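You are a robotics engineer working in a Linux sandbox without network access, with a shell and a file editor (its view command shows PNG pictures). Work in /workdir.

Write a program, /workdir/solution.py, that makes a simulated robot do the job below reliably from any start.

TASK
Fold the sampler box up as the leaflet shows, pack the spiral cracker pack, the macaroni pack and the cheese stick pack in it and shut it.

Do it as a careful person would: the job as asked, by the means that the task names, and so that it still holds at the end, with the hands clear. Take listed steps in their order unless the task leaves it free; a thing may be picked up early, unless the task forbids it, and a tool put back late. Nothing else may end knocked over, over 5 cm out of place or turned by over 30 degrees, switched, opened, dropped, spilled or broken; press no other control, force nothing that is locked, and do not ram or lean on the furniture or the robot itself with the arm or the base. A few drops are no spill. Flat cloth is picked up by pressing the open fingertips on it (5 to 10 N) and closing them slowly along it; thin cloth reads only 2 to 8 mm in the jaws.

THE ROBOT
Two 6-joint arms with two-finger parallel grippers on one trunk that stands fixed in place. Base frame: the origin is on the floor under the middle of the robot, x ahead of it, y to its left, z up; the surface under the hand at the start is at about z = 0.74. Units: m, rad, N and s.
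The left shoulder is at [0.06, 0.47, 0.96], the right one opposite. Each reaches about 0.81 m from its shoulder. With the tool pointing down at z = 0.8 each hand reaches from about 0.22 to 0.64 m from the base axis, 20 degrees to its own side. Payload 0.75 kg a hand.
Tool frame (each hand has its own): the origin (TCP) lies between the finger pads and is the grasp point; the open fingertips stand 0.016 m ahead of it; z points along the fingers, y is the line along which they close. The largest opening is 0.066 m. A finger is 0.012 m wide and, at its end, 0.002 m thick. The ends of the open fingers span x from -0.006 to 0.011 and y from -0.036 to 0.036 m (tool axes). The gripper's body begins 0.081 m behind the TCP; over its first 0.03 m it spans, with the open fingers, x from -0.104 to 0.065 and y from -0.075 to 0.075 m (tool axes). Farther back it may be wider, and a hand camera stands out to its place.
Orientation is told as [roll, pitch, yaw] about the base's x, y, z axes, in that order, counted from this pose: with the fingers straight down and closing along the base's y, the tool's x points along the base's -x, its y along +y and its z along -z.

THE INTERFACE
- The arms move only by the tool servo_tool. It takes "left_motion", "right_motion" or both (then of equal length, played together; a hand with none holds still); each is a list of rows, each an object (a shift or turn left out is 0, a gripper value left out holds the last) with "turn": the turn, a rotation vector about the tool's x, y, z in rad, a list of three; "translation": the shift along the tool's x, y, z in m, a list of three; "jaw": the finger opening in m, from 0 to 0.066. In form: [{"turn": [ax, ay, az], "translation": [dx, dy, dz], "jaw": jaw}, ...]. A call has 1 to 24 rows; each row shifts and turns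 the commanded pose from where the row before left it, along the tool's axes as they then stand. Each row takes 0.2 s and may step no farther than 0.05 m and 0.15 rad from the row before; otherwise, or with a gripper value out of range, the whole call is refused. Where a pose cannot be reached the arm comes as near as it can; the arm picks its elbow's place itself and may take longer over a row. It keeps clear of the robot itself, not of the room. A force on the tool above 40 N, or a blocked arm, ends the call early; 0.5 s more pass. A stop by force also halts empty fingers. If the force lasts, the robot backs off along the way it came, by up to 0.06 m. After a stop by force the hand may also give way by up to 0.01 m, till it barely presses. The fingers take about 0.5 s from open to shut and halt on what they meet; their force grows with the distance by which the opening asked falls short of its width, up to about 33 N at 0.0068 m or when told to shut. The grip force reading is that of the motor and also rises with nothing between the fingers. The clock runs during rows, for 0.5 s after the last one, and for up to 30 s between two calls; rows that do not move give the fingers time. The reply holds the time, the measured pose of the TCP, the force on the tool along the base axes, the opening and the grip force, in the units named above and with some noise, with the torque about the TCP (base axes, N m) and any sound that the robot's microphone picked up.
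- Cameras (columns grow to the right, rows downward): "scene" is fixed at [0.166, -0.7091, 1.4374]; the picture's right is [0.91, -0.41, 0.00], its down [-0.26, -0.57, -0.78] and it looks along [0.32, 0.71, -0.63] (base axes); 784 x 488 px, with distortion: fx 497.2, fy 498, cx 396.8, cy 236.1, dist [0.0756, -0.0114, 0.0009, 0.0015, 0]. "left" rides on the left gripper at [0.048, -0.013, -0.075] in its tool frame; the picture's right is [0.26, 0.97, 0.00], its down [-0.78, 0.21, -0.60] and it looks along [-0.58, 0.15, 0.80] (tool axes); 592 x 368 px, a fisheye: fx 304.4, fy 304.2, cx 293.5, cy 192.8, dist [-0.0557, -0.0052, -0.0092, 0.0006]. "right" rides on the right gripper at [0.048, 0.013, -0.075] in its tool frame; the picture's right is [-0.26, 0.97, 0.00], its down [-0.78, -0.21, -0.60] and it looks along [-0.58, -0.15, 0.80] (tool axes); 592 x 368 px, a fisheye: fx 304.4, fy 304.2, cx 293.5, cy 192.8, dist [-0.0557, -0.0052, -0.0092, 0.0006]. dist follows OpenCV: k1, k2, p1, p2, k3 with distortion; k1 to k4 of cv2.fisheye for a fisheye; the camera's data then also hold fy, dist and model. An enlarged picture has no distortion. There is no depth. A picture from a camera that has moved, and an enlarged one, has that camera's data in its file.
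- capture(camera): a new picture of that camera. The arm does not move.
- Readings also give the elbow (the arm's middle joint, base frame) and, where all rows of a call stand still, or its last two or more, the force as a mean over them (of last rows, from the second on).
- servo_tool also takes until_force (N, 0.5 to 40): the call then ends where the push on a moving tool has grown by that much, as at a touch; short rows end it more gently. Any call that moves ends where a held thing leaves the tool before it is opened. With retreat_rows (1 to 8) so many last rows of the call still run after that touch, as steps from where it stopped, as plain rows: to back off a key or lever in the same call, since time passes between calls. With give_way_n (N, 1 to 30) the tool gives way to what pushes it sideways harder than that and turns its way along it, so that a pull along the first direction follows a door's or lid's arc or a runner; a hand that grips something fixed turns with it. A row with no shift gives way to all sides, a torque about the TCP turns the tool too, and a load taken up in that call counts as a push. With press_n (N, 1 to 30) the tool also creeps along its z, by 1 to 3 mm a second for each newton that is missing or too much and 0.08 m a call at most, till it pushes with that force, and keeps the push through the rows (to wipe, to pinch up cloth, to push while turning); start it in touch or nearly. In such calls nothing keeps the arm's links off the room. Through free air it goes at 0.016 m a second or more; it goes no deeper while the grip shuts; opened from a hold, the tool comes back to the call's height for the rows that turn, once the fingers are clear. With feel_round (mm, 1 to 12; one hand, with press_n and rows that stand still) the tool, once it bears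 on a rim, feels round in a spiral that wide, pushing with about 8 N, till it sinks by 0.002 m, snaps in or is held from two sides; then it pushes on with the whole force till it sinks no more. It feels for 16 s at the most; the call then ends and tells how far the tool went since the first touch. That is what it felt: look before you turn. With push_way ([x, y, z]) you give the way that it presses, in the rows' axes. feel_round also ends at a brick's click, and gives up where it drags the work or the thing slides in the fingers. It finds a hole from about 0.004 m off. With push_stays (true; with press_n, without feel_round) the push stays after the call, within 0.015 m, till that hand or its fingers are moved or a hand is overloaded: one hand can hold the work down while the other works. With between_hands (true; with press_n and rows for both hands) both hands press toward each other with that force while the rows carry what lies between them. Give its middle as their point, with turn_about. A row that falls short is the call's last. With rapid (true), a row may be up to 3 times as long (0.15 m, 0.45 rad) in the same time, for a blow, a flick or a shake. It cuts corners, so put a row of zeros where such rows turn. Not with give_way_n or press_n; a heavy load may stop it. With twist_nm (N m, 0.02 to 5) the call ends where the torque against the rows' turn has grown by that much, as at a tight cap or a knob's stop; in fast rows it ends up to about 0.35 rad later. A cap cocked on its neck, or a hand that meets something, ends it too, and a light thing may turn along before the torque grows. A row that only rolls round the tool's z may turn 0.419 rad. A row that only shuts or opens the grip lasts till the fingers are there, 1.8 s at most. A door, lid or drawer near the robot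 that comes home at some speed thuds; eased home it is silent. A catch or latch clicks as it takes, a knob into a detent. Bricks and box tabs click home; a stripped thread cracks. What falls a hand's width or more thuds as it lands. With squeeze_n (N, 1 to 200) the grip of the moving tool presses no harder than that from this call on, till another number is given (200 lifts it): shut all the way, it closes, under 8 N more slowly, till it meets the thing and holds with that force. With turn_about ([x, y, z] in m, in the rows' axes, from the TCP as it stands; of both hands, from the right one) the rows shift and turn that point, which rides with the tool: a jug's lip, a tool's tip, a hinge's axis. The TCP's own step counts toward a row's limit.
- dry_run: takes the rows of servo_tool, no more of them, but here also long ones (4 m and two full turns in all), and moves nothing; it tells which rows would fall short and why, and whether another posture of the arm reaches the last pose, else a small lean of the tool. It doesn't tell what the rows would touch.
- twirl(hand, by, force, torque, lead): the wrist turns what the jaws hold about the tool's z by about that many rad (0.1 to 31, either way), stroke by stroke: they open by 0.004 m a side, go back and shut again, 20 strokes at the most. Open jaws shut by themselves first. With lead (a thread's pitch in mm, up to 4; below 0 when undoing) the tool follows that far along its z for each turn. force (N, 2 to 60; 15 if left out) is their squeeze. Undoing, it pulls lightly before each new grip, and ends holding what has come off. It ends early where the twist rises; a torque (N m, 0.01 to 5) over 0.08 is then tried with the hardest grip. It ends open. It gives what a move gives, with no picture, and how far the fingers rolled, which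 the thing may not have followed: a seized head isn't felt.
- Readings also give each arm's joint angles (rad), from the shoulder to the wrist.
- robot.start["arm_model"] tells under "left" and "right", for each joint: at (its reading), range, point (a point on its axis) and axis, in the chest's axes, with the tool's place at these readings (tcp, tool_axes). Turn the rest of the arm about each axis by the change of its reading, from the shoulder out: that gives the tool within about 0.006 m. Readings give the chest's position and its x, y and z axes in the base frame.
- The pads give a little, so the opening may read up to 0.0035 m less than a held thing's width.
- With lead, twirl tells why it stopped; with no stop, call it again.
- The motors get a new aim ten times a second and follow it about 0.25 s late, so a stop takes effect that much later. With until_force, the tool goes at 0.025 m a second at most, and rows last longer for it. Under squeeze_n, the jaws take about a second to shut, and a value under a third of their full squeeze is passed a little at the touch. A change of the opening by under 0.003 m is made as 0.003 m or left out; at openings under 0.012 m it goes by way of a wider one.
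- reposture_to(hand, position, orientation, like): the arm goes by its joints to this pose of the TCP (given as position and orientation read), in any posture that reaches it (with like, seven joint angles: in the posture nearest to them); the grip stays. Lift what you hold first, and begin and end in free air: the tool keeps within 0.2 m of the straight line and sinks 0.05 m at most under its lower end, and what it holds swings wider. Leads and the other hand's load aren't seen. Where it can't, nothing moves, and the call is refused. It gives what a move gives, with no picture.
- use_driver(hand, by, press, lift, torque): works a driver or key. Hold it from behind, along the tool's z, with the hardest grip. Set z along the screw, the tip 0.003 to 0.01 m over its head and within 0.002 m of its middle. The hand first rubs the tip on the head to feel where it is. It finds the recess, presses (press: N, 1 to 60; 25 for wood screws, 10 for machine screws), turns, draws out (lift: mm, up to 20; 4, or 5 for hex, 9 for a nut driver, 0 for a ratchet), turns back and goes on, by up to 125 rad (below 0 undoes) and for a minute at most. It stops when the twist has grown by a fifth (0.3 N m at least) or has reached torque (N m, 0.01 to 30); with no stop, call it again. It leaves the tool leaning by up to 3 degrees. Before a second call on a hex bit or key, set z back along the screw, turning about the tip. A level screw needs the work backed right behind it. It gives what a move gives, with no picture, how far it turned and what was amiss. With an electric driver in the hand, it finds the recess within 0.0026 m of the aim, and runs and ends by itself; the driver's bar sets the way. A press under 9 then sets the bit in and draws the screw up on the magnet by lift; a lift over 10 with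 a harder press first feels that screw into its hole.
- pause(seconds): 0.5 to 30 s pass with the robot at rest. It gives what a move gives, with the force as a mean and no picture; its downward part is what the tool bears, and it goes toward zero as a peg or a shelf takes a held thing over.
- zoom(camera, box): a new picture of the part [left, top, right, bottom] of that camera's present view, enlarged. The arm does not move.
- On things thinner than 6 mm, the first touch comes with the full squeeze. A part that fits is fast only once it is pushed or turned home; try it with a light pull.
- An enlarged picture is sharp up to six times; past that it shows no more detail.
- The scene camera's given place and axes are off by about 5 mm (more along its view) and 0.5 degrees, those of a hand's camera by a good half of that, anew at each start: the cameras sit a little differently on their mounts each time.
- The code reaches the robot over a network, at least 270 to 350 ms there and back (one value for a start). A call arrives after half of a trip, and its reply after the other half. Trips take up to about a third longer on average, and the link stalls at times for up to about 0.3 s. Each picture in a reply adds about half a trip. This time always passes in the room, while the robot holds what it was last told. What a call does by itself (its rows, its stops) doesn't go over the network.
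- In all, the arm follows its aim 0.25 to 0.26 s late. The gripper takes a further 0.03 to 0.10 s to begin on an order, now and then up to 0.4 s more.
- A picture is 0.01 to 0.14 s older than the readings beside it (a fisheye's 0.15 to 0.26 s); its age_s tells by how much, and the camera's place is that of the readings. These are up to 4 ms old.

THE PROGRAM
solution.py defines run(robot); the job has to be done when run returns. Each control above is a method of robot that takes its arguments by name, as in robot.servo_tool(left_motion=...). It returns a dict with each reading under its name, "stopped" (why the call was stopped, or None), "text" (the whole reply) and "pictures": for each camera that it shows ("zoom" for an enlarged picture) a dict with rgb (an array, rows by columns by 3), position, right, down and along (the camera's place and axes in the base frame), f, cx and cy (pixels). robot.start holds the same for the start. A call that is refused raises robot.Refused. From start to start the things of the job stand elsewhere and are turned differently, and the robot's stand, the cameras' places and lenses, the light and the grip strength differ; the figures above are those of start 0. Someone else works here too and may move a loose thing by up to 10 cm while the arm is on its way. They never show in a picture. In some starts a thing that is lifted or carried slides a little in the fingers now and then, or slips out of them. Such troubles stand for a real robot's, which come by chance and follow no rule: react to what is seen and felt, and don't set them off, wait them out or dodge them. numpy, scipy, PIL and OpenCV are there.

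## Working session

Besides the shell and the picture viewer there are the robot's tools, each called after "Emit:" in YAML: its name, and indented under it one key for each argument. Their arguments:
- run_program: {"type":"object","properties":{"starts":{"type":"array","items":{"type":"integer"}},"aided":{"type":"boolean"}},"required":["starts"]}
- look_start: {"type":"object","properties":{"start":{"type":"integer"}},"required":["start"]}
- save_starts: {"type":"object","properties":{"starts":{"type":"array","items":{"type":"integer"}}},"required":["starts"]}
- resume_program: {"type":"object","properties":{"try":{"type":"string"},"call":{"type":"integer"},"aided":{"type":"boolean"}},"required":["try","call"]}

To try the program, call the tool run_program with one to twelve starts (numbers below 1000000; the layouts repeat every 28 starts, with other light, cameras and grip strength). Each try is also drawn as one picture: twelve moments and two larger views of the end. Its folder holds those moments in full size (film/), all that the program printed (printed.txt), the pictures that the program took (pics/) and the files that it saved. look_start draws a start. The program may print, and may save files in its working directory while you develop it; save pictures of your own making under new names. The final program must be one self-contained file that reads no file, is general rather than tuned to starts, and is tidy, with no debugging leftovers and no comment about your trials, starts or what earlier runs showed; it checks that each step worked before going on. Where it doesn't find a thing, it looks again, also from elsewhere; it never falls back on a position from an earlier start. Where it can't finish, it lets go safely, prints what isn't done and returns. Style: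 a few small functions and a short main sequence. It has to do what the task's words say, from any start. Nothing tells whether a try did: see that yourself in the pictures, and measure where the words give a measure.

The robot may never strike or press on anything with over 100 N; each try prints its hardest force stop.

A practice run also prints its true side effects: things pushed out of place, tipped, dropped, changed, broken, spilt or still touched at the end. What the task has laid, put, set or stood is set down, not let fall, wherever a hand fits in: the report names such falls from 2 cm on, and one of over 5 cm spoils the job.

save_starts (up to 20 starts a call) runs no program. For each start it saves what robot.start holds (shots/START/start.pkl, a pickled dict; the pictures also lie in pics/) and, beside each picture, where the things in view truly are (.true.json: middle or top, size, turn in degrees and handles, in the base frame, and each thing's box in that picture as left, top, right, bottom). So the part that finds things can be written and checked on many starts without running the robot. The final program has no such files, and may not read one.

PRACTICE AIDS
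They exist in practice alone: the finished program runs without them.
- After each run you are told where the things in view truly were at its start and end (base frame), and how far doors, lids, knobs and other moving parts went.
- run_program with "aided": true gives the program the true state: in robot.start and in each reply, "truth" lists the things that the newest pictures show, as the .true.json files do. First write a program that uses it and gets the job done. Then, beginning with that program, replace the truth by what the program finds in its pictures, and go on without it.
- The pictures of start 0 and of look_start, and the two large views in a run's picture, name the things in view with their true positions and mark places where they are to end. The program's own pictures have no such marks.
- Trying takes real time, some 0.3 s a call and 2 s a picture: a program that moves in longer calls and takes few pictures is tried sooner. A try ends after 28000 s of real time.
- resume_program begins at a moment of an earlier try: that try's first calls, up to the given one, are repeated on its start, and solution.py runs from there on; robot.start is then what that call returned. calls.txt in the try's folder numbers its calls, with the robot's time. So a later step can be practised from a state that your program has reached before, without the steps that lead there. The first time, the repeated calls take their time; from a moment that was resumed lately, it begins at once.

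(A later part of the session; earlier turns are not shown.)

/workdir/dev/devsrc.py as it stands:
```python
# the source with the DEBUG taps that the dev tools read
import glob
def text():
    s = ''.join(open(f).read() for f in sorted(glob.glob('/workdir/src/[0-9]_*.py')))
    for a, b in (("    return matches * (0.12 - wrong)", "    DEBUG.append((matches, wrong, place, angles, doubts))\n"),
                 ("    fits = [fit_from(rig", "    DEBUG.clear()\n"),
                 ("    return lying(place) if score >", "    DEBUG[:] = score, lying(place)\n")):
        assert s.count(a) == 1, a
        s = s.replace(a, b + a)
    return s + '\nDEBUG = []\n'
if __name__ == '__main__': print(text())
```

View /workdir/pics/m.png

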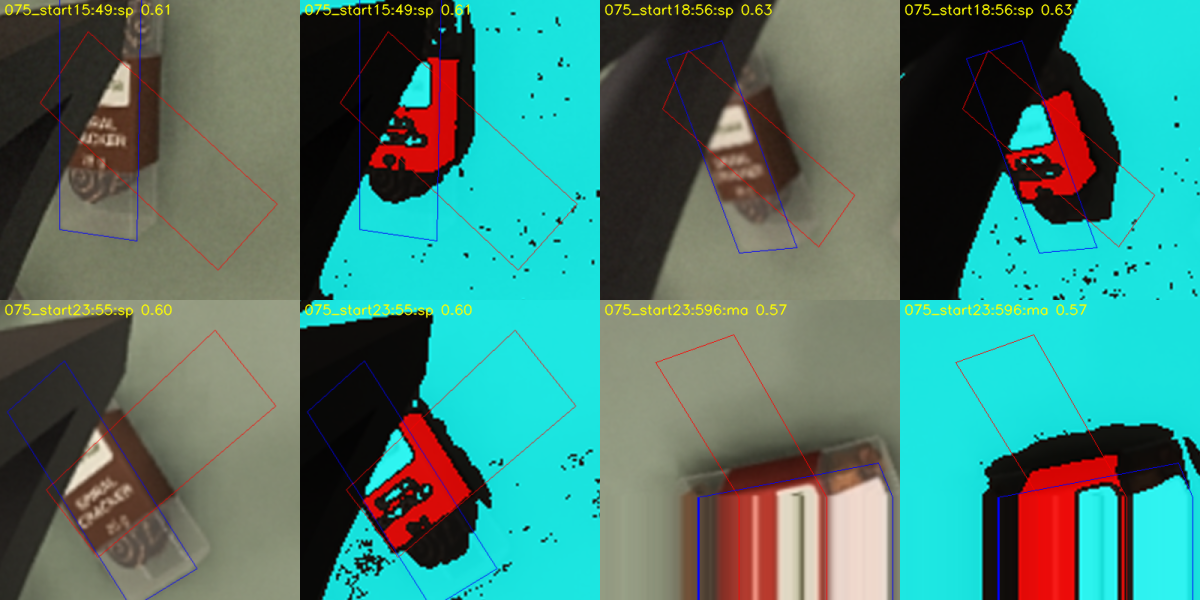

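```bash
cd /workdir && wc -l src/*.py && cat dev/t34.py && cat dev/mk.sh && cat dev/final.sh
```

```text
  195 src/1_model.py
  274 src/2_robot.py
  385 src/3_vision.py
  350 src/4_moves.py
  492 src/5_steps.py
 1696 total
# survey refit from recorded views: which views fit, with which misfit
import sys; sys.path.insert(0,'/workdir/dev')
from v import *
run=sys.argv[1]; R=[r for r in records(run) if r['step']=='find the blank']
a,b=int(sys.argv[2]),int(sys.argv[3])
ims=[];lab=[]
for r in R[a:b]:
    v=make(r); g=rig_for(r) if r['place'] is not None else None
    if g is None or not r['arm']: continue
    im=draw(v,g.place,g.angles,(255,0,0)); fit=fit_camera(g,v,(40,25,15,8,4,3)); draw(v,g.place,g.angles,(0,0,255),im)
    ims.append(im); lab.append(f"{r['i']} {r['arm']} {'ok' if fit else 'NO'}")
sheet(ims,4,lab,w=370)
#!/bin/bash
# dev/mk.sh 'aid_box=1,aid_pack=1' [run-prefix step]...  -> solution.py with hooks
cd /workdir; r=""; conf=$1; shift; ps=""
while [ -n "$1" ]; do p=$(ls -d /workdir/runs/$1* | head -1)/step$(printf %02d $2).pkl; ps="$ps${ps:+:}$p"; python3 -c "import pickle;print('$p','call',pickle.load(open('$p','rb'))['D']['n'])"; shift 2; done
[ -n "$ps" ] && r=",resume='$ps'"
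{ python3 dev/devsrc.py; echo; echo "CONF = dict($conf$r)"; cat dev/hooks.py; cat dev/extra.py 2>/dev/null; } > solution.py; python3 -c "import ast;ast.parse(open('/workdir/solution.py').read())"
#!/bin/bash
cd /workdir; cat src/[0-9]_*.py > solution.py; python3 -c "import ast;ast.parse(open('/workdir/solution.py').read())"; awk 'length>120 {print "long: "FNR}' solution.py; grep -n "DEBUG\|open(" solution.py; wc -l solution.py; md5sum solution.py
```

```bash
cd /workdir && cat src/1_model.py src/2_robot.py
```

```text
"""Fold the sampler box up as its leaflet shows, pack the three snack packs in it and shut it.

Poses are 4x4 matrices in metres; a hand's pose is that of its fingertips.  Points on the box and jaw openings
are in millimetres and crease angles in degrees.  In the box's frame u runs across it, away from the robot,
v toward its front wall and z up.

Card springs back to about 0.6 of the angle it was held at, so every wall is bent well past upright.  The lid has
no catch: its flap is left springy and holds it shut from inside the front wall.
"""
from contextlib import suppress

import cv2
import numpy as np
from numpy import radians
from numpy.linalg import inv, norm
from scipy.spatial.distance import cdist
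from scipy.spatial.transform import Rotation

TABLE = 0.74
TIP = 0.016
U, V, Z = np.eye(3)
DOWN = np.diag([-1.0, 1.0, -1.0])


class Trouble(Exception):
    """A step did not come out as it should."""


def require(condition, trouble):
    if not condition:
        raise Trouble(trouble)


# ---------------------------------------------------------------------------------------------- geometry

def vec(*values):
    return np.array(values, float)


def unit(v):
    return v / norm(v)


def polar(degrees):
    return vec(np.cos(radians(degrees)), np.sin(radians(degrees)))


def rotation(turn):
    return cv2.Rodrigues(np.asarray(turn, float))[0]


def spin(degrees):
    return rotation(Z * radians(degrees))


def lean(u=0, v=0):
    """The fingers' direction when the wrist leans by these angles toward +u and +v."""
    return unit(vec(-np.tan(radians(u)), -np.tan(radians(v)), -1))


def axes(z, y):
    y = unit(y - z * (y @ z))
    return np.column_stack([np.cross(y, z), y, z])


def rigid(position, R=np.eye(3)):
    T = np.eye(4)
    T[:3, :3], T[:3, 3] = R, position
    return T


def about(point, turn):
    R = rotation(turn)
    return rigid(point - R @ point, R)


def apply(T, points):
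    return np.asarray(points) @ T[:3, :3].T + T[:3, 3]


def gap(T, S):
    """The shift and turn that lead from pose S to pose T."""
    return np.r_[T[:3, 3] - S[:3, 3], Rotation.from_matrix(T[:3, :3] @ S[:3, :3].T).as_rotvec()]


def nudge(T, step):
    return rigid(T[:3, 3] + step[:3], rotation(step[3:]) @ T[:3, :3])


def moved(T, z, along=vec(0, 0, 0)):
    """Pose T raised by z and shifted by along, in millimetres."""
    return rigid(T[:3, 3] + (along + z * Z) / 1000, T[:3, :3])


def lying(place, height=0.0):
    """The pose of a thing that lies on the table at place = (x, y, yaw in radians)."""
    return rigid(vec(place[0], place[1], TABLE + height), rotation(Z * place[2]))


def grid(*ranges):
    return np.stack(np.meshgrid(*ranges, indexing='ij'), -1).astype(float)


# ---------------------------------------------------------------------------------------------- the things

def mirrored(outline):
    return [(-u, v) for u, v in outline[::-1]]


def symmetric(half):
    return half + mirrored(half)


SIDE = [(86.5, -78.4), (138, -78.4), (138, 78.4), (86.5, 78.4)]
FRONT_EAR = [(89.5, 78.4), (136.1, 78.4), (136.1, 117.3), (126, 138), (89.5, 138)]
BACK_EAR = [(89.5, -137), (126, -137), (136.1, -117), (136.1, -78.4), (89.5, -78.4)]
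WING = [(82.6, -279.3), (125.3, -262.8), (125.3, -186.3), (119, -173.3), (112, -161.2), (103, -149.8),
        (91, -140.6), (82.6, -139.5)]
INNER = [(83.3, 139.5), (80.4, 188.4), (64, 188.4), (63, 191.4), (31, 191.4), (30, 188.4)]
PANELS = {  # parent, a point on the crease, the crease's axis, counter-clockwise outline on the flat blank
    'base': (None, (0, 0), (1, 0), symmetric([(86.5, -81.5), (86.5, 81.5)])),
    'far side': ('base', (86.5, 0), (0, -1), SIDE),
    'near side': ('base', (-86.5, 0), (0, 1), mirrored(SIDE)),
    'far front ear': ('far side', (0, 78.4), (1, 0), FRONT_EAR),
    'near front ear': ('near side', (0, 78.4), (1, 0), mirrored(FRONT_EAR)),
    'far back ear': ('far side', (0, -78.4), (-1, 0), BACK_EAR),
    'near back ear': ('near side', (0, -78.4), (-1, 0), mirrored(BACK_EAR)),
    'front wall': ('base', (0, 81.5), (1, 0), symmetric([(86.5, 81.5), (86.5, 132.5)])),
    'wall top': ('front wall', (0, 132.5), (1, 0), symmetric([(83.3, 132.5), (83.3, 139.5)])),
    'inner wall': ('wall top', (0, 139.5), (1, 0), symmetric(INNER)),
    'back wall': ('base', (0, -81.5), (-1, 0), symmetric([(86.5, -132.5), (86.5, -81.5)])),
    'lid': ('back wall', (0, -132.5), (-1, 0), symmetric([(82.6, -286), (82.6, -132.5)])),
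    'far wing': ('lid', (82, 0), (0, -1), WING),
    'near wing': ('lid', (-82, 0), (0, 1), mirrored(WING)),
    'flap': ('lid', (0, -285.6), (-1, 0), symmetric([(65.5, -328.5), (77.4, -286)])),
}
CREASES = list(PANELS)[1:]
OUTWARD = {'far': 1, 'near': -1}
WORK_Y = 0.034  # where both hands reach every crease
PACK_V = -9
LABELS = {  # each label's chroma less the table's, how far it may be off, and how bright it may be
    'spiral cracker pack': ((0.5, -0.12), 0.16, 0.6),
    'macaroni pack': ((1.15, -0.05), 0.42, 0.8),
    'cheese stick pack': ((0.3, -1.25), 0.5, 2.5),
}
PACK_POINTS = grid(np.linspace(-19, 19, 3), np.linspace(-52, 52, 7), [0, 28]).reshape(-1, 3) / 1000


def chain(name):
    """A panel and the panels that it hangs on."""
    return [name] + chain(PANELS[name][0]) if name else []


def folded(name, angles):
    """The transform that takes a panel's points from the flat blank to the folded box."""
    parent, point, axis, _ = PANELS[name]
    if parent is None:
        return np.eye(4)
    return folded(parent, angles) @ about(vec(*point, 1.5), vec(*axis, 0) * radians(angles.get(name, 0)))


def panel_point(name, angles, *point):
    return apply(folded(name, angles), vec(*point))


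def rim(outline, spacing=5):
    """Points all round an outline with their outward normals, and which of them lie clear of its corners."""
    points, normals, clear = [], [], []
    for a, b in zip(np.array(outline), np.roll(outline, -1, 0)):
        length, (tu, tv) = norm(b - a), unit(b - a)
        for d in np.linspace(0, length, int(length / spacing) + 1, endpoint=False):
            points.append((a[0] + tu * d, a[1] + tv * d, 0))
            normals.append((tv, -tu, 0))
            clear.append(3 < d < length - 3)
    return np.array(points), np.array(normals), np.array(clear)


RIMS = {name: rim(panel[3]) for name, panel in PANELS.items()}


def panel_pose(place, angles, name):
    """The transform from a panel's points on the flat blank (mm) to the room (m)."""
    return lying(place) @ np.diag([0.001, 0.001, 0.001, 1]) @ folded(name, angles)


def box_points(place, angles):
    """Points spread over all panels."""
    spread = []
    for name, (points, _, _) in RIMS.items():
        middle = points.mean(0)
        rings = [middle + (points[::every] - middle) * size for size, every in ((1, 2), (0.7, 4), (0.35, 8))]
        spread.append(apply(panel_pose(place, angles, name), np.vstack(rings) + 3 * Z))
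    return np.vstack(spread)


# ---------------------------------------------------------------------------------------------- the robot

STIFFNESS = vec(90, 165, 185, 60, 135, 28)
STICTION = vec(4.2, 10.8, 8.7, 4, 3, 5) / 1000
JOINTS = [0, 1, 3, 4, 5, 6]
HAND_BODY = [((-22, -75, -125), (22, 75, -91)), ((20, -30, -112), (66, 30, -80)),
             ((-108, -25, -160), (0, 25, -107)), ((-32, -30, -230), (32, 30, -125))]
BLOCK_POINTS = grid([0, 0.5, 1], np.linspace(0, 1, 5), [0, 1]).reshape(-1, 3)


class Arm:
    """One arm: its kinematics, corrected by calibration, and its moves."""

    def __init__(self, rig, name, start):
        model, chest = start['arm_model'][name], np.array(start['chest position'])
        self.rig, self.name, self.side = rig, name, 1 if name == 'left' else -1
        self.zero = np.array(model['at'])[JOINTS]
        self.limits = (np.array(model['range'])[JOINTS] + (0.05, -0.05)).T
        self.limits[0, 2] = 0.3  # the elbow stays bent
        self.points = np.array(model['point'])[JOINTS] + chest
        self.axes = np.array([unit(np.array(model['axis'][j])) for j in JOINTS])
        self.tool = rigid(model['tcp'] + chest, Rotation.from_matrix(np.transpose(model['tool_axes'])).as_matrix())
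        self.errors = np.zeros(18)  # joint offsets, the pose of the arm's foot, the pose of its camera
        self.holds = self.load = None  # where it pins the box; points of the pack that it carries
        self.read(start)
        self.restart(self.q, np.zeros(3))

    @property
    def other(self):
        return self.rig.right if self.side > 0 else self.rig.left

    def read(self, reply):
        value = lambda key: reply[f'{self.name}_{key}']
        self.q = np.array(value('joint angles'))[JOINTS]
        self.reading = rigid(value('position'), Rotation.from_euler('xyz', value('orientation')).as_matrix() @ DOWN)
        self.force = np.array(reply.get(f'{self.name}_mean force', value('ft_force')))
        self.width, self.grip = 1000 * value('gripper_width'), value('grasp_force')

    def restart(self, aim, push, strain=0):
        """Take the present readings, with that strain in the joints, as the state that the robot now commands."""
        self.sent, self.aim, self.push = self.q + strain, aim, push
        self.command = self.forward(self.sent)[0] @ inv(self.forward(self.q)[0]) @ self.reading
        self.bias, self.heading = np.zeros((2, 6))

    def strain(self, q, force):
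        """How far beyond q the soft joints have to be aimed for the fingertips to push with that force."""
        T, joint_axes, joint_points = self.forward(q, self.errors)
        return np.cross(joint_axes, apply(T, TIP * Z) - joint_points) @ force / STIFFNESS

    def forward(self, q, errors=None):
        """The TCP's pose and the joints' axes and points: as read, or with errors as they truly are."""
        R, t, joint_axes, joint_points = np.eye(3), np.zeros(3), [], []
        if errors is not None:
            q, R = q + errors[:6], rotation(errors[9:12])
            t = self.points[1] - R @ self.points[1] + errors[6:9]
        for axis, point, angle in zip(self.axes, self.points, q - self.zero):
            joint_axes.append(R @ axis)
            joint_points.append(R @ point + t)
            turn = rotation(axis * angle)
            t, R = t + R @ (point - turn @ point), R @ turn
        return rigid(t, R) @ self.tool, np.array(joint_axes), np.array(joint_points)

    def tip(self, q=None):
        return self.forward(self.q if q is None else q, self.errors)[0] @ rigid(TIP * Z)

    def inverse(self, T, q, weight=0.2):
        """Joint angles near q for the fingertip pose T, and the shift and turn by which they miss it."""
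        weights = np.repeat([1, weight], 3)
        for _ in range(40):
            S, joint_axes, joint_points = self.forward(q, self.errors)
            tip = apply(S, TIP * Z)
            miss = np.r_[T[:3, 3] - tip, cv2.Rodrigues(T[:3, :3] @ S[:3, :3].T)[0].ravel()]
            J = (np.c_[np.cross(joint_axes, tip - joint_points), joint_axes] * weights).T
            solve = lambda J: np.linalg.solve(J.T @ J + 2e-5 * np.eye(6), J.T @ (miss * weights))
            step = solve(J)
            step = solve(J * ~((q <= self.limits[0]) & (step < 0) | (q >= self.limits[1]) & (step > 0)))
            if np.abs(step).max() < 2e-4:
                break
            q = np.clip(q + step * min(1, 0.4 / np.abs(step).max()), *self.limits)
        return q, miss

    def posture(self, T):
        """Joint angles for T with the wrist unflipped, or None."""
        if norm(apply(T, -0.2 * Z) - self.points[1]) < 0.66:
            for roll in (0, -2, 2):
                q, miss = self.inverse(T, vec(0.7, 0.6, 1.4, 0, 0.9, roll))
                if norm(miss) < 0.003 and q[4] > 0:
                    return q
        return None

    def at_ease(self, T, room=0.012, jaw=66, things=None):
        """Joint angles for T if it lies well within reach and has that much room, or None."""
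        q = self.posture(T)
        if q is None or not 0.45 < q[2] < 2.5 or q[4] < 0.3 or abs(q[3]) > 1.5 or abs(q[5]) > 2.8:
            return None
        return q if self.clearance(q, jaw, things) > room else None

    def blocks(self, jaw):
        """Low and high corners of blocks that enclose the hand, in the fingertips' frame."""
        blocks = HAND_BODY + ([] if self.load is None else [(1000 * self.load.min(0), 1000 * self.load.max(0))])
        for depth in (10, 30, 50, 70, 90):
            x, y = min(5 + 0.27 * depth, 25), jaw / 2 + min(2 + 0.4 * depth, 26)
            blocks.append(((-x, -y, -depth), (x, y, min(0, 20 - depth))))
        return np.array(blocks) / 1000

    def body(self, q, jaw):
        """Points on the hand, points along the forearm, and a function for the hand's distance from points."""
        T, _, joints = self.forward(q, self.errors)
        T = T @ rigid(TIP * Z)
        low, high = self.blocks(jaw).transpose(1, 0, 2)

        def distance(points):
            local = apply(inv(T), points)[:, None]
            return norm(np.maximum(0, np.maximum(low - local, local - high)), axis=2).min()

        hand = apply(T, (low[:, None] + BLOCK_POINTS * (high - low)[:, None]).reshape(-1, 3))
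        return hand, np.linspace(joints[2], joints[4], 8), distance

    def clearance(self, q, jaw=66, things=None):
        """The arm's distance from the room, the robot's stand, the other arm and, if given, the table and things."""
        hand, forearm, distance = self.body(q, jaw)
        other_hand, other_forearm, other_distance = self.other.body(self.other.q, self.other.width)
        gaps = [self.rig.room(hand).min(), self.rig.room(forearm).min() - 0.04,
                np.maximum(hand[:, 0] - 0.185, hand[:, 2] - 0.84).min(),
                distance(other_hand) - 0.008, other_distance(hand) - 0.008,
                distance(other_forearm) - 0.043, other_distance(forearm) - 0.043,
                norm(forearm[:, None] - other_forearm, axis=2).min() - 0.078]
        if things is not None:
            gaps += [distance(things), hand[:, 2].min() - TABLE - 0.02]
        return min(gaps)

    def between(self, start, end):
        """Joint rows from start to end, each short enough for one row of servo_tool."""
        count = 1
        while True:
            rows = np.linspace(start, end, count + 1)
            poses = [self.forward(q)[0] for q in rows]
            steps = np.array([gap(a, b) for a, b in zip(poses, poses[1:])])
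            excess = max(norm(steps[:, :3], axis=1).max() / 0.032, norm(steps[:, 3:], axis=1).max() / 0.115,
                         np.abs(end - start).max() / count / 0.2)
            if excess <= 1:
                return list(rows[1:])
            count = max(count + 1, int(count * excess))

    def plan(self, way, step=28):
        """Joint rows along straight lines through way points: a pose, (pose, jaw) or (pose, jaw, force).

        The force is a vector, or a number for straight down.
        """
        q, S, push, rows = self.aim, self.tip(self.aim), self.push, []
        for point in way:
            T, jaw, force = (point, None, 0) if isinstance(point, np.ndarray) else (*point, 0)[:3]
            force, leg = -force * Z if np.isscalar(force) else force, gap(T, S)
            count = int(np.ceil(max(1, norm(leg[:3]) * 1000 / step, norm(leg[3:]) / 0.11, norm(force - push) / 10)))
            for share in np.arange(1, count + 1) / count:
                q, miss = self.inverse(nudge(S, leg * share), q, 0.04)
                require(norm(miss[3:]) < 0.15, f'a pose is out of the {self.name} arm\'s reach')
                rows.append((q + self.bias + self.strain(q, push + (force - push) * share), jaw))
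            S, push = T, force
        self.aim, self.push = q, push
        return rows

    def row(self, q, jaw):
        """The servo_tool row to q, overshot by each joint's friction."""
        self.heading = np.clip(self.heading + (q - self.sent) / 0.002, -1, 1)
        T = self.forward(q + STICTION * self.heading)[0]
        step = gap(inv(self.command) @ T, np.eye(4))
        step /= max(1, norm(step[:3]) / 0.049, norm(step[3:]) / 0.148)
        self.command, self.sent = self.command @ nudge(np.eye(4), step), q
        row = {'translation': step[:3].tolist(), 'turn': step[3:].tolist()}
        return row if jaw is None else {**row, 'jaw': float(jaw) / 1000}

    def go(self, way, step=28, **options):
        self.rig.play({self: self.plan(way, step)}, **options)

    def travel(self, T, jaw=None):
        """Move through free air to T, by that one of a few routes which keeps best clear of everything."""
        end, things, up, routes = self.posture(T), self.rig.things(), vec(0, -0.35, 0.2, 0, 0.15, 0), []
        require(end is not None, f'a pose is out of the {self.name} arm\'s reach')
        for via in ([], [(self.aim + end) / 2 + 0.6 * up], *([self.aim + k * up, end + k * up] for k in (0.6, 1.3, 2))):
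            corners = [self.aim, *via, end]
            rows = sum((self.between(a, b) for a, b in zip(corners, corners[1:])), [])
            risk = sum(max(0, 0.02 - self.clearance(q, max(self.width, jaw or 0), things)) ** 2 for q in rows[:-1])
            routes.append((risk + 2e-6 * len(rows), rows))
            if risk < 1e-5:
                break
        rows = min(routes, key=lambda route: route[0])[1]
        self.aim, self.push = end, np.zeros(3)
        self.rig.play({self: [(q + self.bias, jaw) for q in rows + rows[-1:]]})
        self.bias = self.bias + 0.3 * np.clip(self.aim - self.q, -0.04, 0.04)

    def settle(self, within=1.2):
        """Correct the command till the readings agree with the aim."""
        for _ in range(3):
            miss = gap(self.tip(self.aim), self.tip())
            if norm(miss[:3]) * 1000 < within and norm(miss[3:]) < 0.015:
                break
            change = 0.8 * np.clip(self.aim - self.q, -0.04, 0.04)
            self.bias = self.bias + change
            self.rig.play({self: [(self.sent + change, None)]})


class Rig:
    """The robot and what it knows of the table, the box and the packs."""

    def __init__(self, robot):
        self.robot, self.clicks = robot, 0
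        self.left, self.right = self.arms = [Arm(self, name, robot.start) for name in ('left', 'right')]
        self.colours = {}  # the table's colour in each camera
        self.edge = self.ends = self.leaflet = None  # the table's near edge and ends; the leaflet's foot and ends
        self.place, self.angles, self.doubts = None, dict.fromkeys(CREASES, 0.0), dict.fromkeys(CREASES, 0.0)
        self.packs, self.packed = {}, set()

    @property
    def box(self):
        return lying(self.place)

    def pose(self, point, z, y, jaw=0):
        """The hand pose in the box's frame that has the finger on the +y side at point."""
        R = axes(z, y)
        return self.box @ rigid((vec(*point) - R[:, 1] * jaw / 2) / 1000, R)

    def expect(self, angles, doubt=40):
        """Note the angles at which creases should now come to rest, and by how much they may be off.

        With a doubt of 1 they are measured anew only if the box cannot be made out, with 0 never.
        """
        self.angles.update(angles)
        self.doubts.update(dict.fromkeys(angles, doubt))

    def things(self):
        return np.vstack([box_points(self.place, self.angles)] + [apply(T, PACK_POINTS) for T in self.packs.values()])

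    def room(self, points):
        """How far points lie from the leaflet and from the wall behind the table."""
        x, y, z = points.T
        foot, right, left = self.leaflet
        sheet = np.maximum(foot - 0.005 + 0.25 * np.minimum(z - TABLE, 0.35) - x, np.maximum(y - left, right - y))
        return np.minimum(sheet, self.edge + 0.435 - x)

    def take(self, reply):
        self.clicks += reply['text'].count('click')
        for arm in self.arms:
            arm.read(reply)
        return reply

    def pause(self, seconds):
        self.take(self.robot.pause(seconds=seconds))

    def play(self, plans, **options):
        """Send each arm's joint rows, together."""
        rows = {}
        for arm, plan in plans.items():
            starts = [arm.sent] + [q for q, _ in plan]
            rows[arm] = [(p, jaw) for start, (q, jaw) in zip(starts, plan) for p in arm.between(start, q)]
        count = max(map(len, rows.values()))
        rows = {arm: plan + plan[-1:] * (count - len(plan)) for arm, plan in rows.items()}
        for first in range(0, count, 24):
            motion = {f'{arm.name}_motion': [arm.row(*r) for r in plan[first:first + 24]] for arm, plan in rows.items()}
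            reply = self.take(self.robot.servo_tool(**motion, **options))
            stopped = reply['stopped']
            if stopped and 'left the tool' in stopped:
                done = first + int(stopped.split('row ')[1].split()[0]) - 1
                for arm in self.arms:
                    rows[arm] = [(q - arm.bias, jaw) for q, jaw in rows.get(arm, [])[done:] or [(arm.sent, None)]]
                    arm.restart(arm.aim, arm.push)
                return self.play(rows, **options)
            if stopped or 'short' in reply['text']:
                for arm in self.arms if stopped else rows:
                    push = np.zeros(3) if stopped else -arm.force
                    arm.restart(arm.q, push, arm.strain(arm.q, push))
                raise Trouble(stopped or 'an arm fell short of its pose')
```

```bash
cd /workdir && cat src/3_vision.py
```

```text
# ---------------------------------------------------------------------------------------------- pictures

CARD = vec(0.27, -0.17)  # the card's chroma less the table's
WHITE = vec(0.1, 0.08)
ERROR_SPREAD = np.repeat([0.06, 0.004, 0.01, 0.003, 0.002, 0.005], [6, 3, 2, 1, 3, 3])


def chroma(rgb):
    """Log red and blue over green, which shading leaves unchanged."""
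    rgb = rgb.astype(np.float32) + 1
    return np.log(rgb[..., [0, 2]] / rgb[..., 1:2])


def table_colour(rgb):
    """The table's chroma and brightness, from a picture that shows both table and card."""
    rgb = cv2.blur(rgb, (5, 5))
    rgb = rgb[(rgb[..., 1] > 70) & (rgb.max(2) < 245)]
    tints = chroma(rgb)
    counts, reds, blues = np.histogram2d(*tints.T, bins=100, range=[[-0.4, 0.6], [-0.8, 0.2]])
    counts = cv2.GaussianBlur(counts, (0, 0), 1.5)
    pairs = counts[:-27, 17:] * np.sqrt(counts[27:, :-17])
    i, j = np.unravel_index(pairs.argmax(), pairs.shape)
    distance = norm(tints - vec(reds[i], blues[j + 17]) - 0.005, axis=1)
    return np.median(np.c_[tints, rgb[:, 1]][distance < max(0.04, distance.min() + 0.01)], 0)


def sample(image, pixels):
    flat = pixels.reshape(-1, 2).astype(np.float32)
    rows = np.resize(flat, (len(flat) // 1000 + 1, 1000, 2))
    return cv2.remap(image, rows, None, cv2.INTER_LINEAR).ravel()[:len(flat)].reshape(pixels.shape[:-1])


def shrunk(mask, pixels):
    """A mask shrunk or, for a negative number, grown by that many pixels."""
    return (cv2.erode if pixels > 0 else cv2.dilate)(mask, np.ones((2 * abs(pixels) + 1,) * 2, np.uint8))


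class View:
    """A new picture from an arm's camera or, with no arm, from the scene camera."""

    def __init__(self, rig, arm=None):
        name = arm.name if arm else 'scene'
        self.lens = rig.robot.capture(camera=name)['pictures'][name]
        self.arm, self.rgb = arm, self.lens['rgb']
        self.given = rigid(self.lens['position'], np.transpose([self.lens[k] for k in ('right', 'down', 'along')]))
        if arm:
            self.q, self.mount = arm.q, inv(arm.reading) @ self.given
        self.pose = self.camera(arm.errors if arm else np.zeros(6))
        self.blank_out(rig)
        self.paint(rig.colours[name] if name in rig.colours else table_colour(self.rgb))

    def blank_out(self, rig):
        """Mask what could pass for card or for table: a pack in the hand, the table's rim, the leaflet's drawings."""
        keep, self.trust = np.ones_like(self.rgb), np.ones(self.rgb.shape[:2], np.float32)
        if self.arm and self.arm.load is not None:
            outline = cv2.convexHull(np.int32(self.project(apply(self.arm.tip(), self.arm.load))))
            keep = shrunk(cv2.fillConvexPoly(keep, outline, (0, 0, 0)), 8)
        if rig.colours:
            cv2.fillPoly(keep, [self.strip(rig.edge - 0.007, rig.edge + 0.006, rig.ends)], (0, 0, 0))
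            self.trust = cv2.fillPoly(0.15 * self.trust, [self.strip(rig.edge - 0.1, rig.leaflet[0], rig.ends)], 1)
        self.rgb = self.rgb * keep

    def strip(self, near, far, ends):
        """The outline in the picture of the table's plane between two values of x."""
        corners = vec((near, ends[0], TABLE), (near, ends[1], TABLE), (far, ends[1], TABLE), (far, ends[0], TABLE))
        outline = np.linspace(corners, np.roll(corners, -1, 0), 130, axis=1).reshape(-1, 3)
        return np.int32(np.round(self.project(outline)))

    def camera(self, errors):
        if self.arm is None:
            return nudge(self.given, errors)
        return self.arm.forward(self.q, errors)[0] @ nudge(self.mount, errors[12:])

    def paint(self, colour):
        """Work out where the picture shows card, table and other lit things."""
        smooth, green = cv2.blur(self.rgb, (3, 3)), self.rgb[..., 1].astype(np.float32)
        tint, share = chroma(smooth) - colour[:2], CARD / (CARD @ CARD)
        along, across = tint @ share, np.abs(tint @ unit(vec(-CARD[1], CARD[0])))
        self.colour, self.tint, self.bright = colour, tint, smooth[..., 1] / colour[2]
        self.card = ((np.abs(along - 1.15) < 0.5) & (across < 0.1) & (self.bright > 0.25)).astype(np.float32)
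        self.table = ((np.abs(along) < 0.3) & (across < 0.08) & (self.bright > 0.35)).astype(np.float32)
        self.white = (norm(tint - WHITE, axis=2) < 0.15) & (self.bright > 0.8)
        count, parts = cv2.connectedComponents(np.uint8(shrunk(np.maximum(self.table, self.white), 1)))
        open_table = np.bincount(parts[shrunk(self.table, 4) > 0], minlength=count) > 200
        self.backdrop = shrunk(np.float32(open_table[parts]), -1)  # the table and the leaflet, but no label or logo
        self.votes = self.card * self.trust - self.backdrop
        self.green = cv2.GaussianBlur(green, (0, 0), 0.7)
        self.brown = cv2.GaussianBlur(((chroma(self.rgb) - colour[:2]) @ share * green).astype(np.float32), (0, 0), 0.7)

    def project(self, points, pose=None):
        pose, k = self.pose if pose is None else pose, self.lens['dist']
        x, y, z = np.moveaxis(apply(inv(pose), points), -1, 0)
        r = np.hypot(x, y) + 1e-12
        if self.lens['model'] == 'fisheye':
            angle = np.minimum(np.arctan2(r, z), 1.4)
            scale = angle * np.polyval([k[3], k[2], k[1], k[0], 1], angle ** 2) / r
            x, y = x * scale, y * scale
        else:
            x, y = x / np.maximum(z, r / 2), y / np.maximum(z, r / 2)
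            r2 = x * x + y * y
            scale = np.polyval([k[4], k[1], k[0], 1], r2)
            x, y = (x * scale + 2 * k[2] * x * y + k[3] * (r2 + 2 * x * x),
                    y * scale + 2 * k[3] * x * y + k[2] * (r2 + 2 * y * y))
        return np.stack([self.lens['f'] * x + self.lens['cx'], self.lens['fy'] * y + self.lens['cy']], -1)

    def millimetre(self, points):
        """How many pixels a millimetre takes up at each of these points."""
        return self.lens['f'] * 0.001 / norm(points - self.pose[:3, 3], axis=1, keepdims=True)

    def at(self, image, points):
        return sample(image, self.project(points))

    def shadow(self, place, angles, names):
        """Where the picture would show these panels."""
        mask = np.zeros(self.green.shape, np.uint8)
        for name in names:
            for face in (0, 3):
                pixels = self.project(apply(panel_pose(place, angles, name), RIMS[name][0] + face * Z))
                cv2.fillPoly(mask, [np.round(pixels * 16).astype(np.int32)], 1, shift=4)
        return mask.astype(np.float32)

    def contour(self, place, angles, names):
        """Those points of these panels' rims that have no card behind them, with their tangents and panels."""
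        behind, points, tangents, owners = self.shadow(place, angles, PANELS), [], [], []
        for name in names:
            T, (flat, normals, clear) = panel_pose(place, angles, name), RIMS[name]
            eye = apply(inv(T), self.pose[:3, 3])
            cut_shows = ((eye - flat) * normals).sum(1, keepdims=True) > 0
            P = apply(T, flat + Z * (1.5 + np.sign(eye[2] - 1.5) * (1.5 - 2 * cut_shows)))
            N = normals @ T[:3, :3].T * 1000
            along = np.cross(T[:3, 2] * 1000, N)
            pixels, outward, _ = self.edge_frames(P, along, N)
            free = sum(sample(behind, pixels + outward * (2 + self.millimetre(P) * d)) for d in (1.2, 3, 6)) == 0
            keep = clear & free & ((pixels > 12) & (pixels + 12 < self.green.shape[::-1])).all(1)
            points += list(P[keep])
            tangents += list(np.c_[along, N][keep])
            owners += [name] * keep.sum()
        return np.reshape(points, (-1, 3)), np.reshape(tangents, (-1, 6)), np.array(owners)

    def edge_frames(self, points, tangents, normals):
        """Edge points in the picture, with unit vectors across (outward) and along the edge."""
        pixels = self.project(points)
        along = self.project(points + tangents * 1e-3) - pixels
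        along /= norm(along, axis=1)[:, None] + 1e-9
        across = along[:, ::-1] * (1, -1)
        outward = self.project(points + normals * 1e-3) - pixels
        return pixels, across * np.sign((across * outward).sum(1))[:, None], along

    def edges(self, points, directions, reach):
        """Where card ends near each point: the pixels, their outward normals, and which were found."""
        pixels, outward, along = self.edge_frames(points, directions[:, :3], directions[:, 3:])
        offsets = np.arange(-reach - 8, reach + 8.1, 0.5)
        lines = pixels[:, None] + outward[:, None] * offsets[:, None]
        brown = sum(sample(self.brown, lines + along[:, None] * k) for k in (-1, 0, 1)) / 3
        green = sample(self.green, lines)
        share, i = brown / np.maximum(green, 30), np.arange(16, len(offsets) - 16)
        card = (np.abs(share[:, i - 6] - 1.05) < 0.4) & (np.abs(share[:, i - 12] - 1.05) < 0.4) & (green[:, i - 8] > 35)
        table = (share[:, i + 12] < 0.45) & (np.maximum(green[:, i + 12], green[:, i + 16]) > 0.62 * green[:, i - 8])
        drop = brown[:, i - 2] - brown[:, i + 2]
        score = drop * (card & table) * (1 - 0.3 * np.abs(offsets[i]) / reach)
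        n, best = np.arange(len(points)), np.clip(score.argmax(1), 1, len(i) - 2)
        before, peak, after = (drop[n, best + k] for k in (-1, 0, 1))
        offset = offsets[i][best] + 0.5 * np.clip((before - after) / (2 * (before - 2 * peak + after) - 1e-6), -1, 1)
        return pixels + outward * offset[:, None], outward, score[n, best] > 0.2 * green[n, i[best] - 8] + 1


def jacobian(function, x, step=1e-5):
    value = function(x)
    return value, np.column_stack([(function(x + e * step) - value) / step for e in np.eye(len(x))])


def robust_fit(misses, x, prior, reach, noise):
    """Least squares with outliers: the parameters, the data's information on them, and the misses that are left."""
    for turn in range(5):
        miss, J = jacobian(misses, x)
        scale = max(0.4, reach * 0.7 ** turn)
        weight = 1 / (max(scale, noise) * (1 + (miss / scale) ** 2)) ** 2
        information = J.T @ (J * weight[:, None])
        x = x - np.linalg.solve(information + np.diag(prior ** -2), J.T @ (weight * miss) + x / prior ** 2)
    return x, information, misses(x)


def best_run(scores):
    """The sum, start and end of the stretch of scores that has the greatest sum."""
    total = np.r_[0, np.cumsum(scores)]
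    end = np.argmax(total - np.minimum.accumulate(total))
    start = np.argmin(total[:end + 1])
    return total[end] - total[start], start, end - 1


def measure_table(rig, views):
    """Find the table's near edge and its ends, and the foot of the leaflet that stands on it."""
    xs, ys = np.arange(0.1, 0.95, 0.002), np.arange(-0.8, 0.8, 0.004)
    cells = grid(xs, ys, [TABLE])[:, :, 0]
    table = sum(view.at(view.table, cells) for view in views)
    near = np.convolve(np.minimum(table.sum(1), 40) - 20, np.ones(220), 'valid').argmax()
    right = np.convolve(np.minimum(table[near:near + 220], 2).sum(0), np.ones(325), 'valid').argmax()
    rig.edge, rig.ends = xs[near], (ys[right], ys[right + 324])
    top = np.minimum(1, table + sum(view.at(view.card, cells) for view in views))
    _, right, left, foot = max(best_run(top[i - 4] - top[i + 4] - 0.4) + (i,) for i in range(near + 150, near + 200))
    rig.leaflet = xs[foot], ys[right], ys[left]


def rough_place(views, place, angles, reach, turns):
    """The place, within reach of a given one and at one of these turns, at which the box best covers the card."""
    size, eye, best = 0.004, views[0].pose[:3, 3], []
    steps = np.arange(-int(reach / size) - 95, int(reach / size) + 96) * size
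    cells = grid(place[0] + steps, place[1] + steps, [TABLE + 0.003])[:, :, 0]
    votes = sum(view.at(view.votes, cells) for view in views)
    for yaw in place[2] + radians(turns):
        shape = np.zeros((191, 191), np.float32)
        for name in PANELS:
            rays = apply(panel_pose((*place[:2], yaw), angles, name), RIMS[name][0]) - eye
            outline = (eye + rays * (TABLE - eye[2]) / np.minimum(rays[:, 2:], -0.03))[:, :2] - place[:2]
            cv2.fillPoly(shape, [np.round((outline[:, ::-1] / size + 95) * 16).astype(np.int32)], 1, shift=4)
        match = cv2.matchTemplate(votes, 2 * shape - shrunk(shape, -8), cv2.TM_CCORR)
        best.append((match.max(), *cells[95:-95, 95:-95].reshape(-1, 3)[match.argmax(), :2], yaw))
    return vec(*max(best)[1:])


def fit_camera(rig, view, reaches, spread=(0.02, 0.1)):
    """The camera's pose in the flat blank's frame, as its outline gives it, and that pose's weight; or None."""
    for reach in reaches:
        points, directions, _ = view.contour(rig.place, rig.angles, PANELS)
        if len(points) < 25:
            return None
        pixels, outward, found = view.edges(points, directions, reach)
        if found.sum() < 25:
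            return None
        misses = lambda x: ((view.project(points, nudge(view.pose, x)) - pixels) * outward).sum(1)[found]
        step, information, left = robust_fit(misses, np.zeros(6), np.repeat(spread, 3), reach / 5, 0.4)
        view.pose = nudge(view.pose, step)
    if (np.abs(left) < 0.8).sum() < max(25, 0.6 * len(left)):
        return None
    R = np.kron(np.eye(2), rig.box[:3, :3])
    scatter = inv(information / 3 + np.diag(np.repeat(spread, 3) ** -2) / 100) + np.diag(np.repeat([4e-8, 1e-6], 3))
    return inv(rig.box) @ view.pose, R.T @ inv(scatter) @ R


def adjust(rig, fits):
    """Find the arms' errors and the blank's place that best explain the fitted camera poses; return the misfits."""
    slots = {rig.left: np.arange(18), rig.right: np.arange(18, 36), None: np.arange(36, 42)}
    prior = np.diag(np.r_[ERROR_SPREAD, ERROR_SPREAD, [0.007] * 6, [1e3] * 3] ** -2)
    x, misfits = np.r_[rig.left.errors, rig.right.errors, np.zeros(6), rig.place], {}
    for turn in range(6):
        H, gradient = prior.copy(), prior @ x
        for view, (pose, weight) in fits.items():
            used = np.r_[slots[view.arm], 42:45]
            miss, J = jacobian(lambda y: gap(inv(lying(y[-3:])) @ view.camera(y[:-3]), pose), x[used], 1e-6)
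            misfits[view] = miss @ weight @ miss
            weight = weight / (1 + misfits[view] / (20 * 10 ** max(0, 3 - turn)))
            H[np.ix_(used, used)] += J.T @ weight @ J
            gradient[used] += J.T @ weight @ miss
        x = x - np.linalg.solve(H, gradient)
    rig.left.errors, rig.right.errors, rig.place = x[:18], x[18:36], x[42:]
    for view in fits:
        view.pose = view.camera(x[slots[view.arm]])
    return misfits


def search_angles(views, place, angles, doubts):
    """The crease angles, within their doubts, at which the box best covers the card that the views show."""
    found = dict(angles)
    for name in [name for name in CREASES if doubts[name] > 5] * 2:
        moving = [panel for panel in PANELS if name in chain(panel)]
        still = set(PANELS).difference(moving)
        votes = [view.votes * (1 - view.shadow(place, found, still)) for view in views]

        def score(option):
            shadows = [view.shadow(place, option, moving) for view in views]
            return sum(map(np.vdot, votes, shadows)) - 10 * abs(option[name] - angles[name])

        tried = range(-48 if 'ear' in name else 0, 115, 3)
        options = [{**found, name: angle} for angle in tried if abs(angle - angles[name]) < 3 * doubts[name]]
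        if name == 'back wall' and doubts['lid'] > 5:
            options += [{**option, 'lid': angle, 'flap': 56} for option in options for angle in (0, 20, 45)]
        found = max(options, key=score)
    return found


def point_motions(place, angles, points, owners):
    """How points on the panels move with the box's x, y and yaw and with each crease's angle."""
    motions = [np.tile(U, (len(points), 1)), np.tile(V, (len(points), 1)), np.cross(Z, points - lying(place)[:3, 3])]
    for name in CREASES:
        (_, point, axis, _), T = PANELS[name], panel_pose(place, angles, name)
        turned = np.cross(T[:3, :3] @ vec(*axis, 0) * 1000, points - apply(T, vec(*point, 1.5))) * radians(1)
        motions.append(turned * np.array([name in chain(owner) for owner in owners])[:, None])
    return np.stack(motions, -1)


def fit_outline(views, place, angles, names, prior):
    """Fit the place and the creases to the rims of these panels.

    Returns both, the doubts that remain on them, and the number of rim points that lie on edges.
    """
    x = np.zeros(len(prior))
    for reach in (12, 6, 3, 3):
        edges, start = [], x
        for view in views:
            points, directions, owners = view.contour(place, angles, names)
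            if len(points):
                size = view.millimetre(points)
                pixels, outward, found = view.edges(points, directions, round(reach * np.median(size)) + 1)
                motions = point_motions(place, angles, points[found], owners[found])
                edges.append((view, points[found], motions, pixels[found], (outward / size)[found]))
        if sum(len(edge[1]) for edge in edges) < 15:
            return place, angles, prior, 0

        def misses(x):
            return np.concatenate([((view.project(points + motions @ (x - start)) - pixels) * outward).sum(1)
                                   for view, points, motions, pixels, outward in edges])

        x, information, left = robust_fit(misses, start, prior, 0.7 * reach, 0.8)
        place = place + (x - start)[:3]
        angles = {name: angles[name] + turn for name, turn in zip(CREASES, (x - start)[3:])}
    doubts = np.sqrt(np.diag(inv(information + np.diag(prior ** -2))))
    return place, angles, doubts, (np.abs(left) < 1).sum()


def contradiction(views, place, angles):
    """The share of the box's visible outline that has card outside it or the backdrop inside it."""
    wrong = seen = 0
    for view in views:
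        shadow = view.shadow(place, angles, PANELS)
        inside, outside = shrunk(shadow, 4) - shrunk(shadow, 9), shrunk(shadow, -9) - shrunk(shadow, -4)
        wrong += np.vdot(inside, view.backdrop) + np.vdot(outside, shrunk(view.card * view.trust, 3))
        seen += np.vdot(inside + outside, view.backdrop + view.card) / 2
    return wrong / max(seen, 1)


def fit_from(rig, views, place, spread):
    """Fit the box from a first guess at its place: a score, the place, the angles, and the doubts on both."""
    prior = np.r_[spread, spread, 6 * spread, np.clip([rig.doubts[name] for name in CREASES], 1, 6)]
    sure = [name for name in PANELS if all(rig.doubts.get(crease, 0) <= 5 for crease in chain(name))]
    place = fit_outline(views, place, rig.angles, sure, prior)[0]
    angles = search_angles(views, place, rig.angles, rig.doubts)
    place, angles, doubts, matches = fit_outline(views, place, angles, PANELS, prior)
    wrong = contradiction(views, place, angles)
    return matches * (0.12 - wrong) if matches >= 20 else 0, place, angles, doubts


def fit_box(rig, views, guesses, spread):
    """Update the box's place and creases.  Returns the doubt that remains on the place, or None if they don't fit."""
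    fits = [fit_from(rig, views, guess, spread) for guess in guesses]
    score, place, angles, doubts = max(fits, key=lambda fit: fit[0])
    if score <= 0:
        return None
    rig.place = place
    for name, doubt in zip(CREASES, doubts[3:]):
        if rig.doubts[name] > 1:
            rig.angles[name], rig.doubts[name] = angles[name], max(doubt, 1.5)
    return max(doubts[:3] * (1, 1, 0.15))


def label_templates(size):
    """Templates, in cells of that many millimetres, for a label's band, its white patch and its surroundings."""
    u, v = np.meshgrid(np.arange(-18, 19, size), np.arange(-51, 52, size), indexing='ij')
    band, patch = np.abs(v) < 24, (np.abs(u) < 16.5) & (np.abs(v - 12.5) < 8.5)
    near = np.abs(v) < 33
    share = lambda mask: mask.astype(np.float32) / mask.sum()
    return share(band & ~patch) - share(patch | near & ~band) / 2, share(patch) - share(near & ~patch) / 2, share(~band)


def fit_pack(rig, view, name):
    """The pose of a pack, by the label on its top, or None if the view does not show it."""
    colour, slack, brightest = LABELS[name]
    band = (norm(view.tint - colour, axis=2) < slack) & (0.12 < view.bright) & (view.bright < brightest)
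    masks = np.float32([band, view.white > view.table * (view.bright < 1.15), (norm(view.tint, axis=2) > 0.8) & ~band])
    eye = view.pose[:3, 3]
    place = (*eye[:2], 0)
    for size, reach, turns in ((3, 300, np.arange(0, 360, 10)), (1, 60, np.arange(-9, 10, 1.5))):
        cells, best = grid(*[np.arange(-reach, reach + 1, size) / 1000] * 2, [0])[:, :, 0], []
        for yaw in place[2] + radians(turns):
            points = apply(lying((*place[:2], yaw), 0.028), cells)
            pixels = view.project(points)
            coloured, white, foreign = (cv2.filter2D(sample(mask, pixels), -1, template, borderType=0).clip(0)
                                        for mask, template in zip(masks, label_templates(size)))
            steep = norm(points - eye, axis=2) < 1.6 * (eye[2] - TABLE - 0.028)
            on_table = (np.abs(points[..., :2] - (rig.edge + 0.22, np.mean(rig.ends))) < (0.2, 0.605)).all(-1)
            score = (np.sqrt(coloured * white) - 3 * foreign) * (steep & on_table)
            best.append((score.max(), *points.reshape(-1, 3)[score.argmax(), :2], yaw))
        score, *place = max(best)
    return lying(place) if score > 0.53 else None
```

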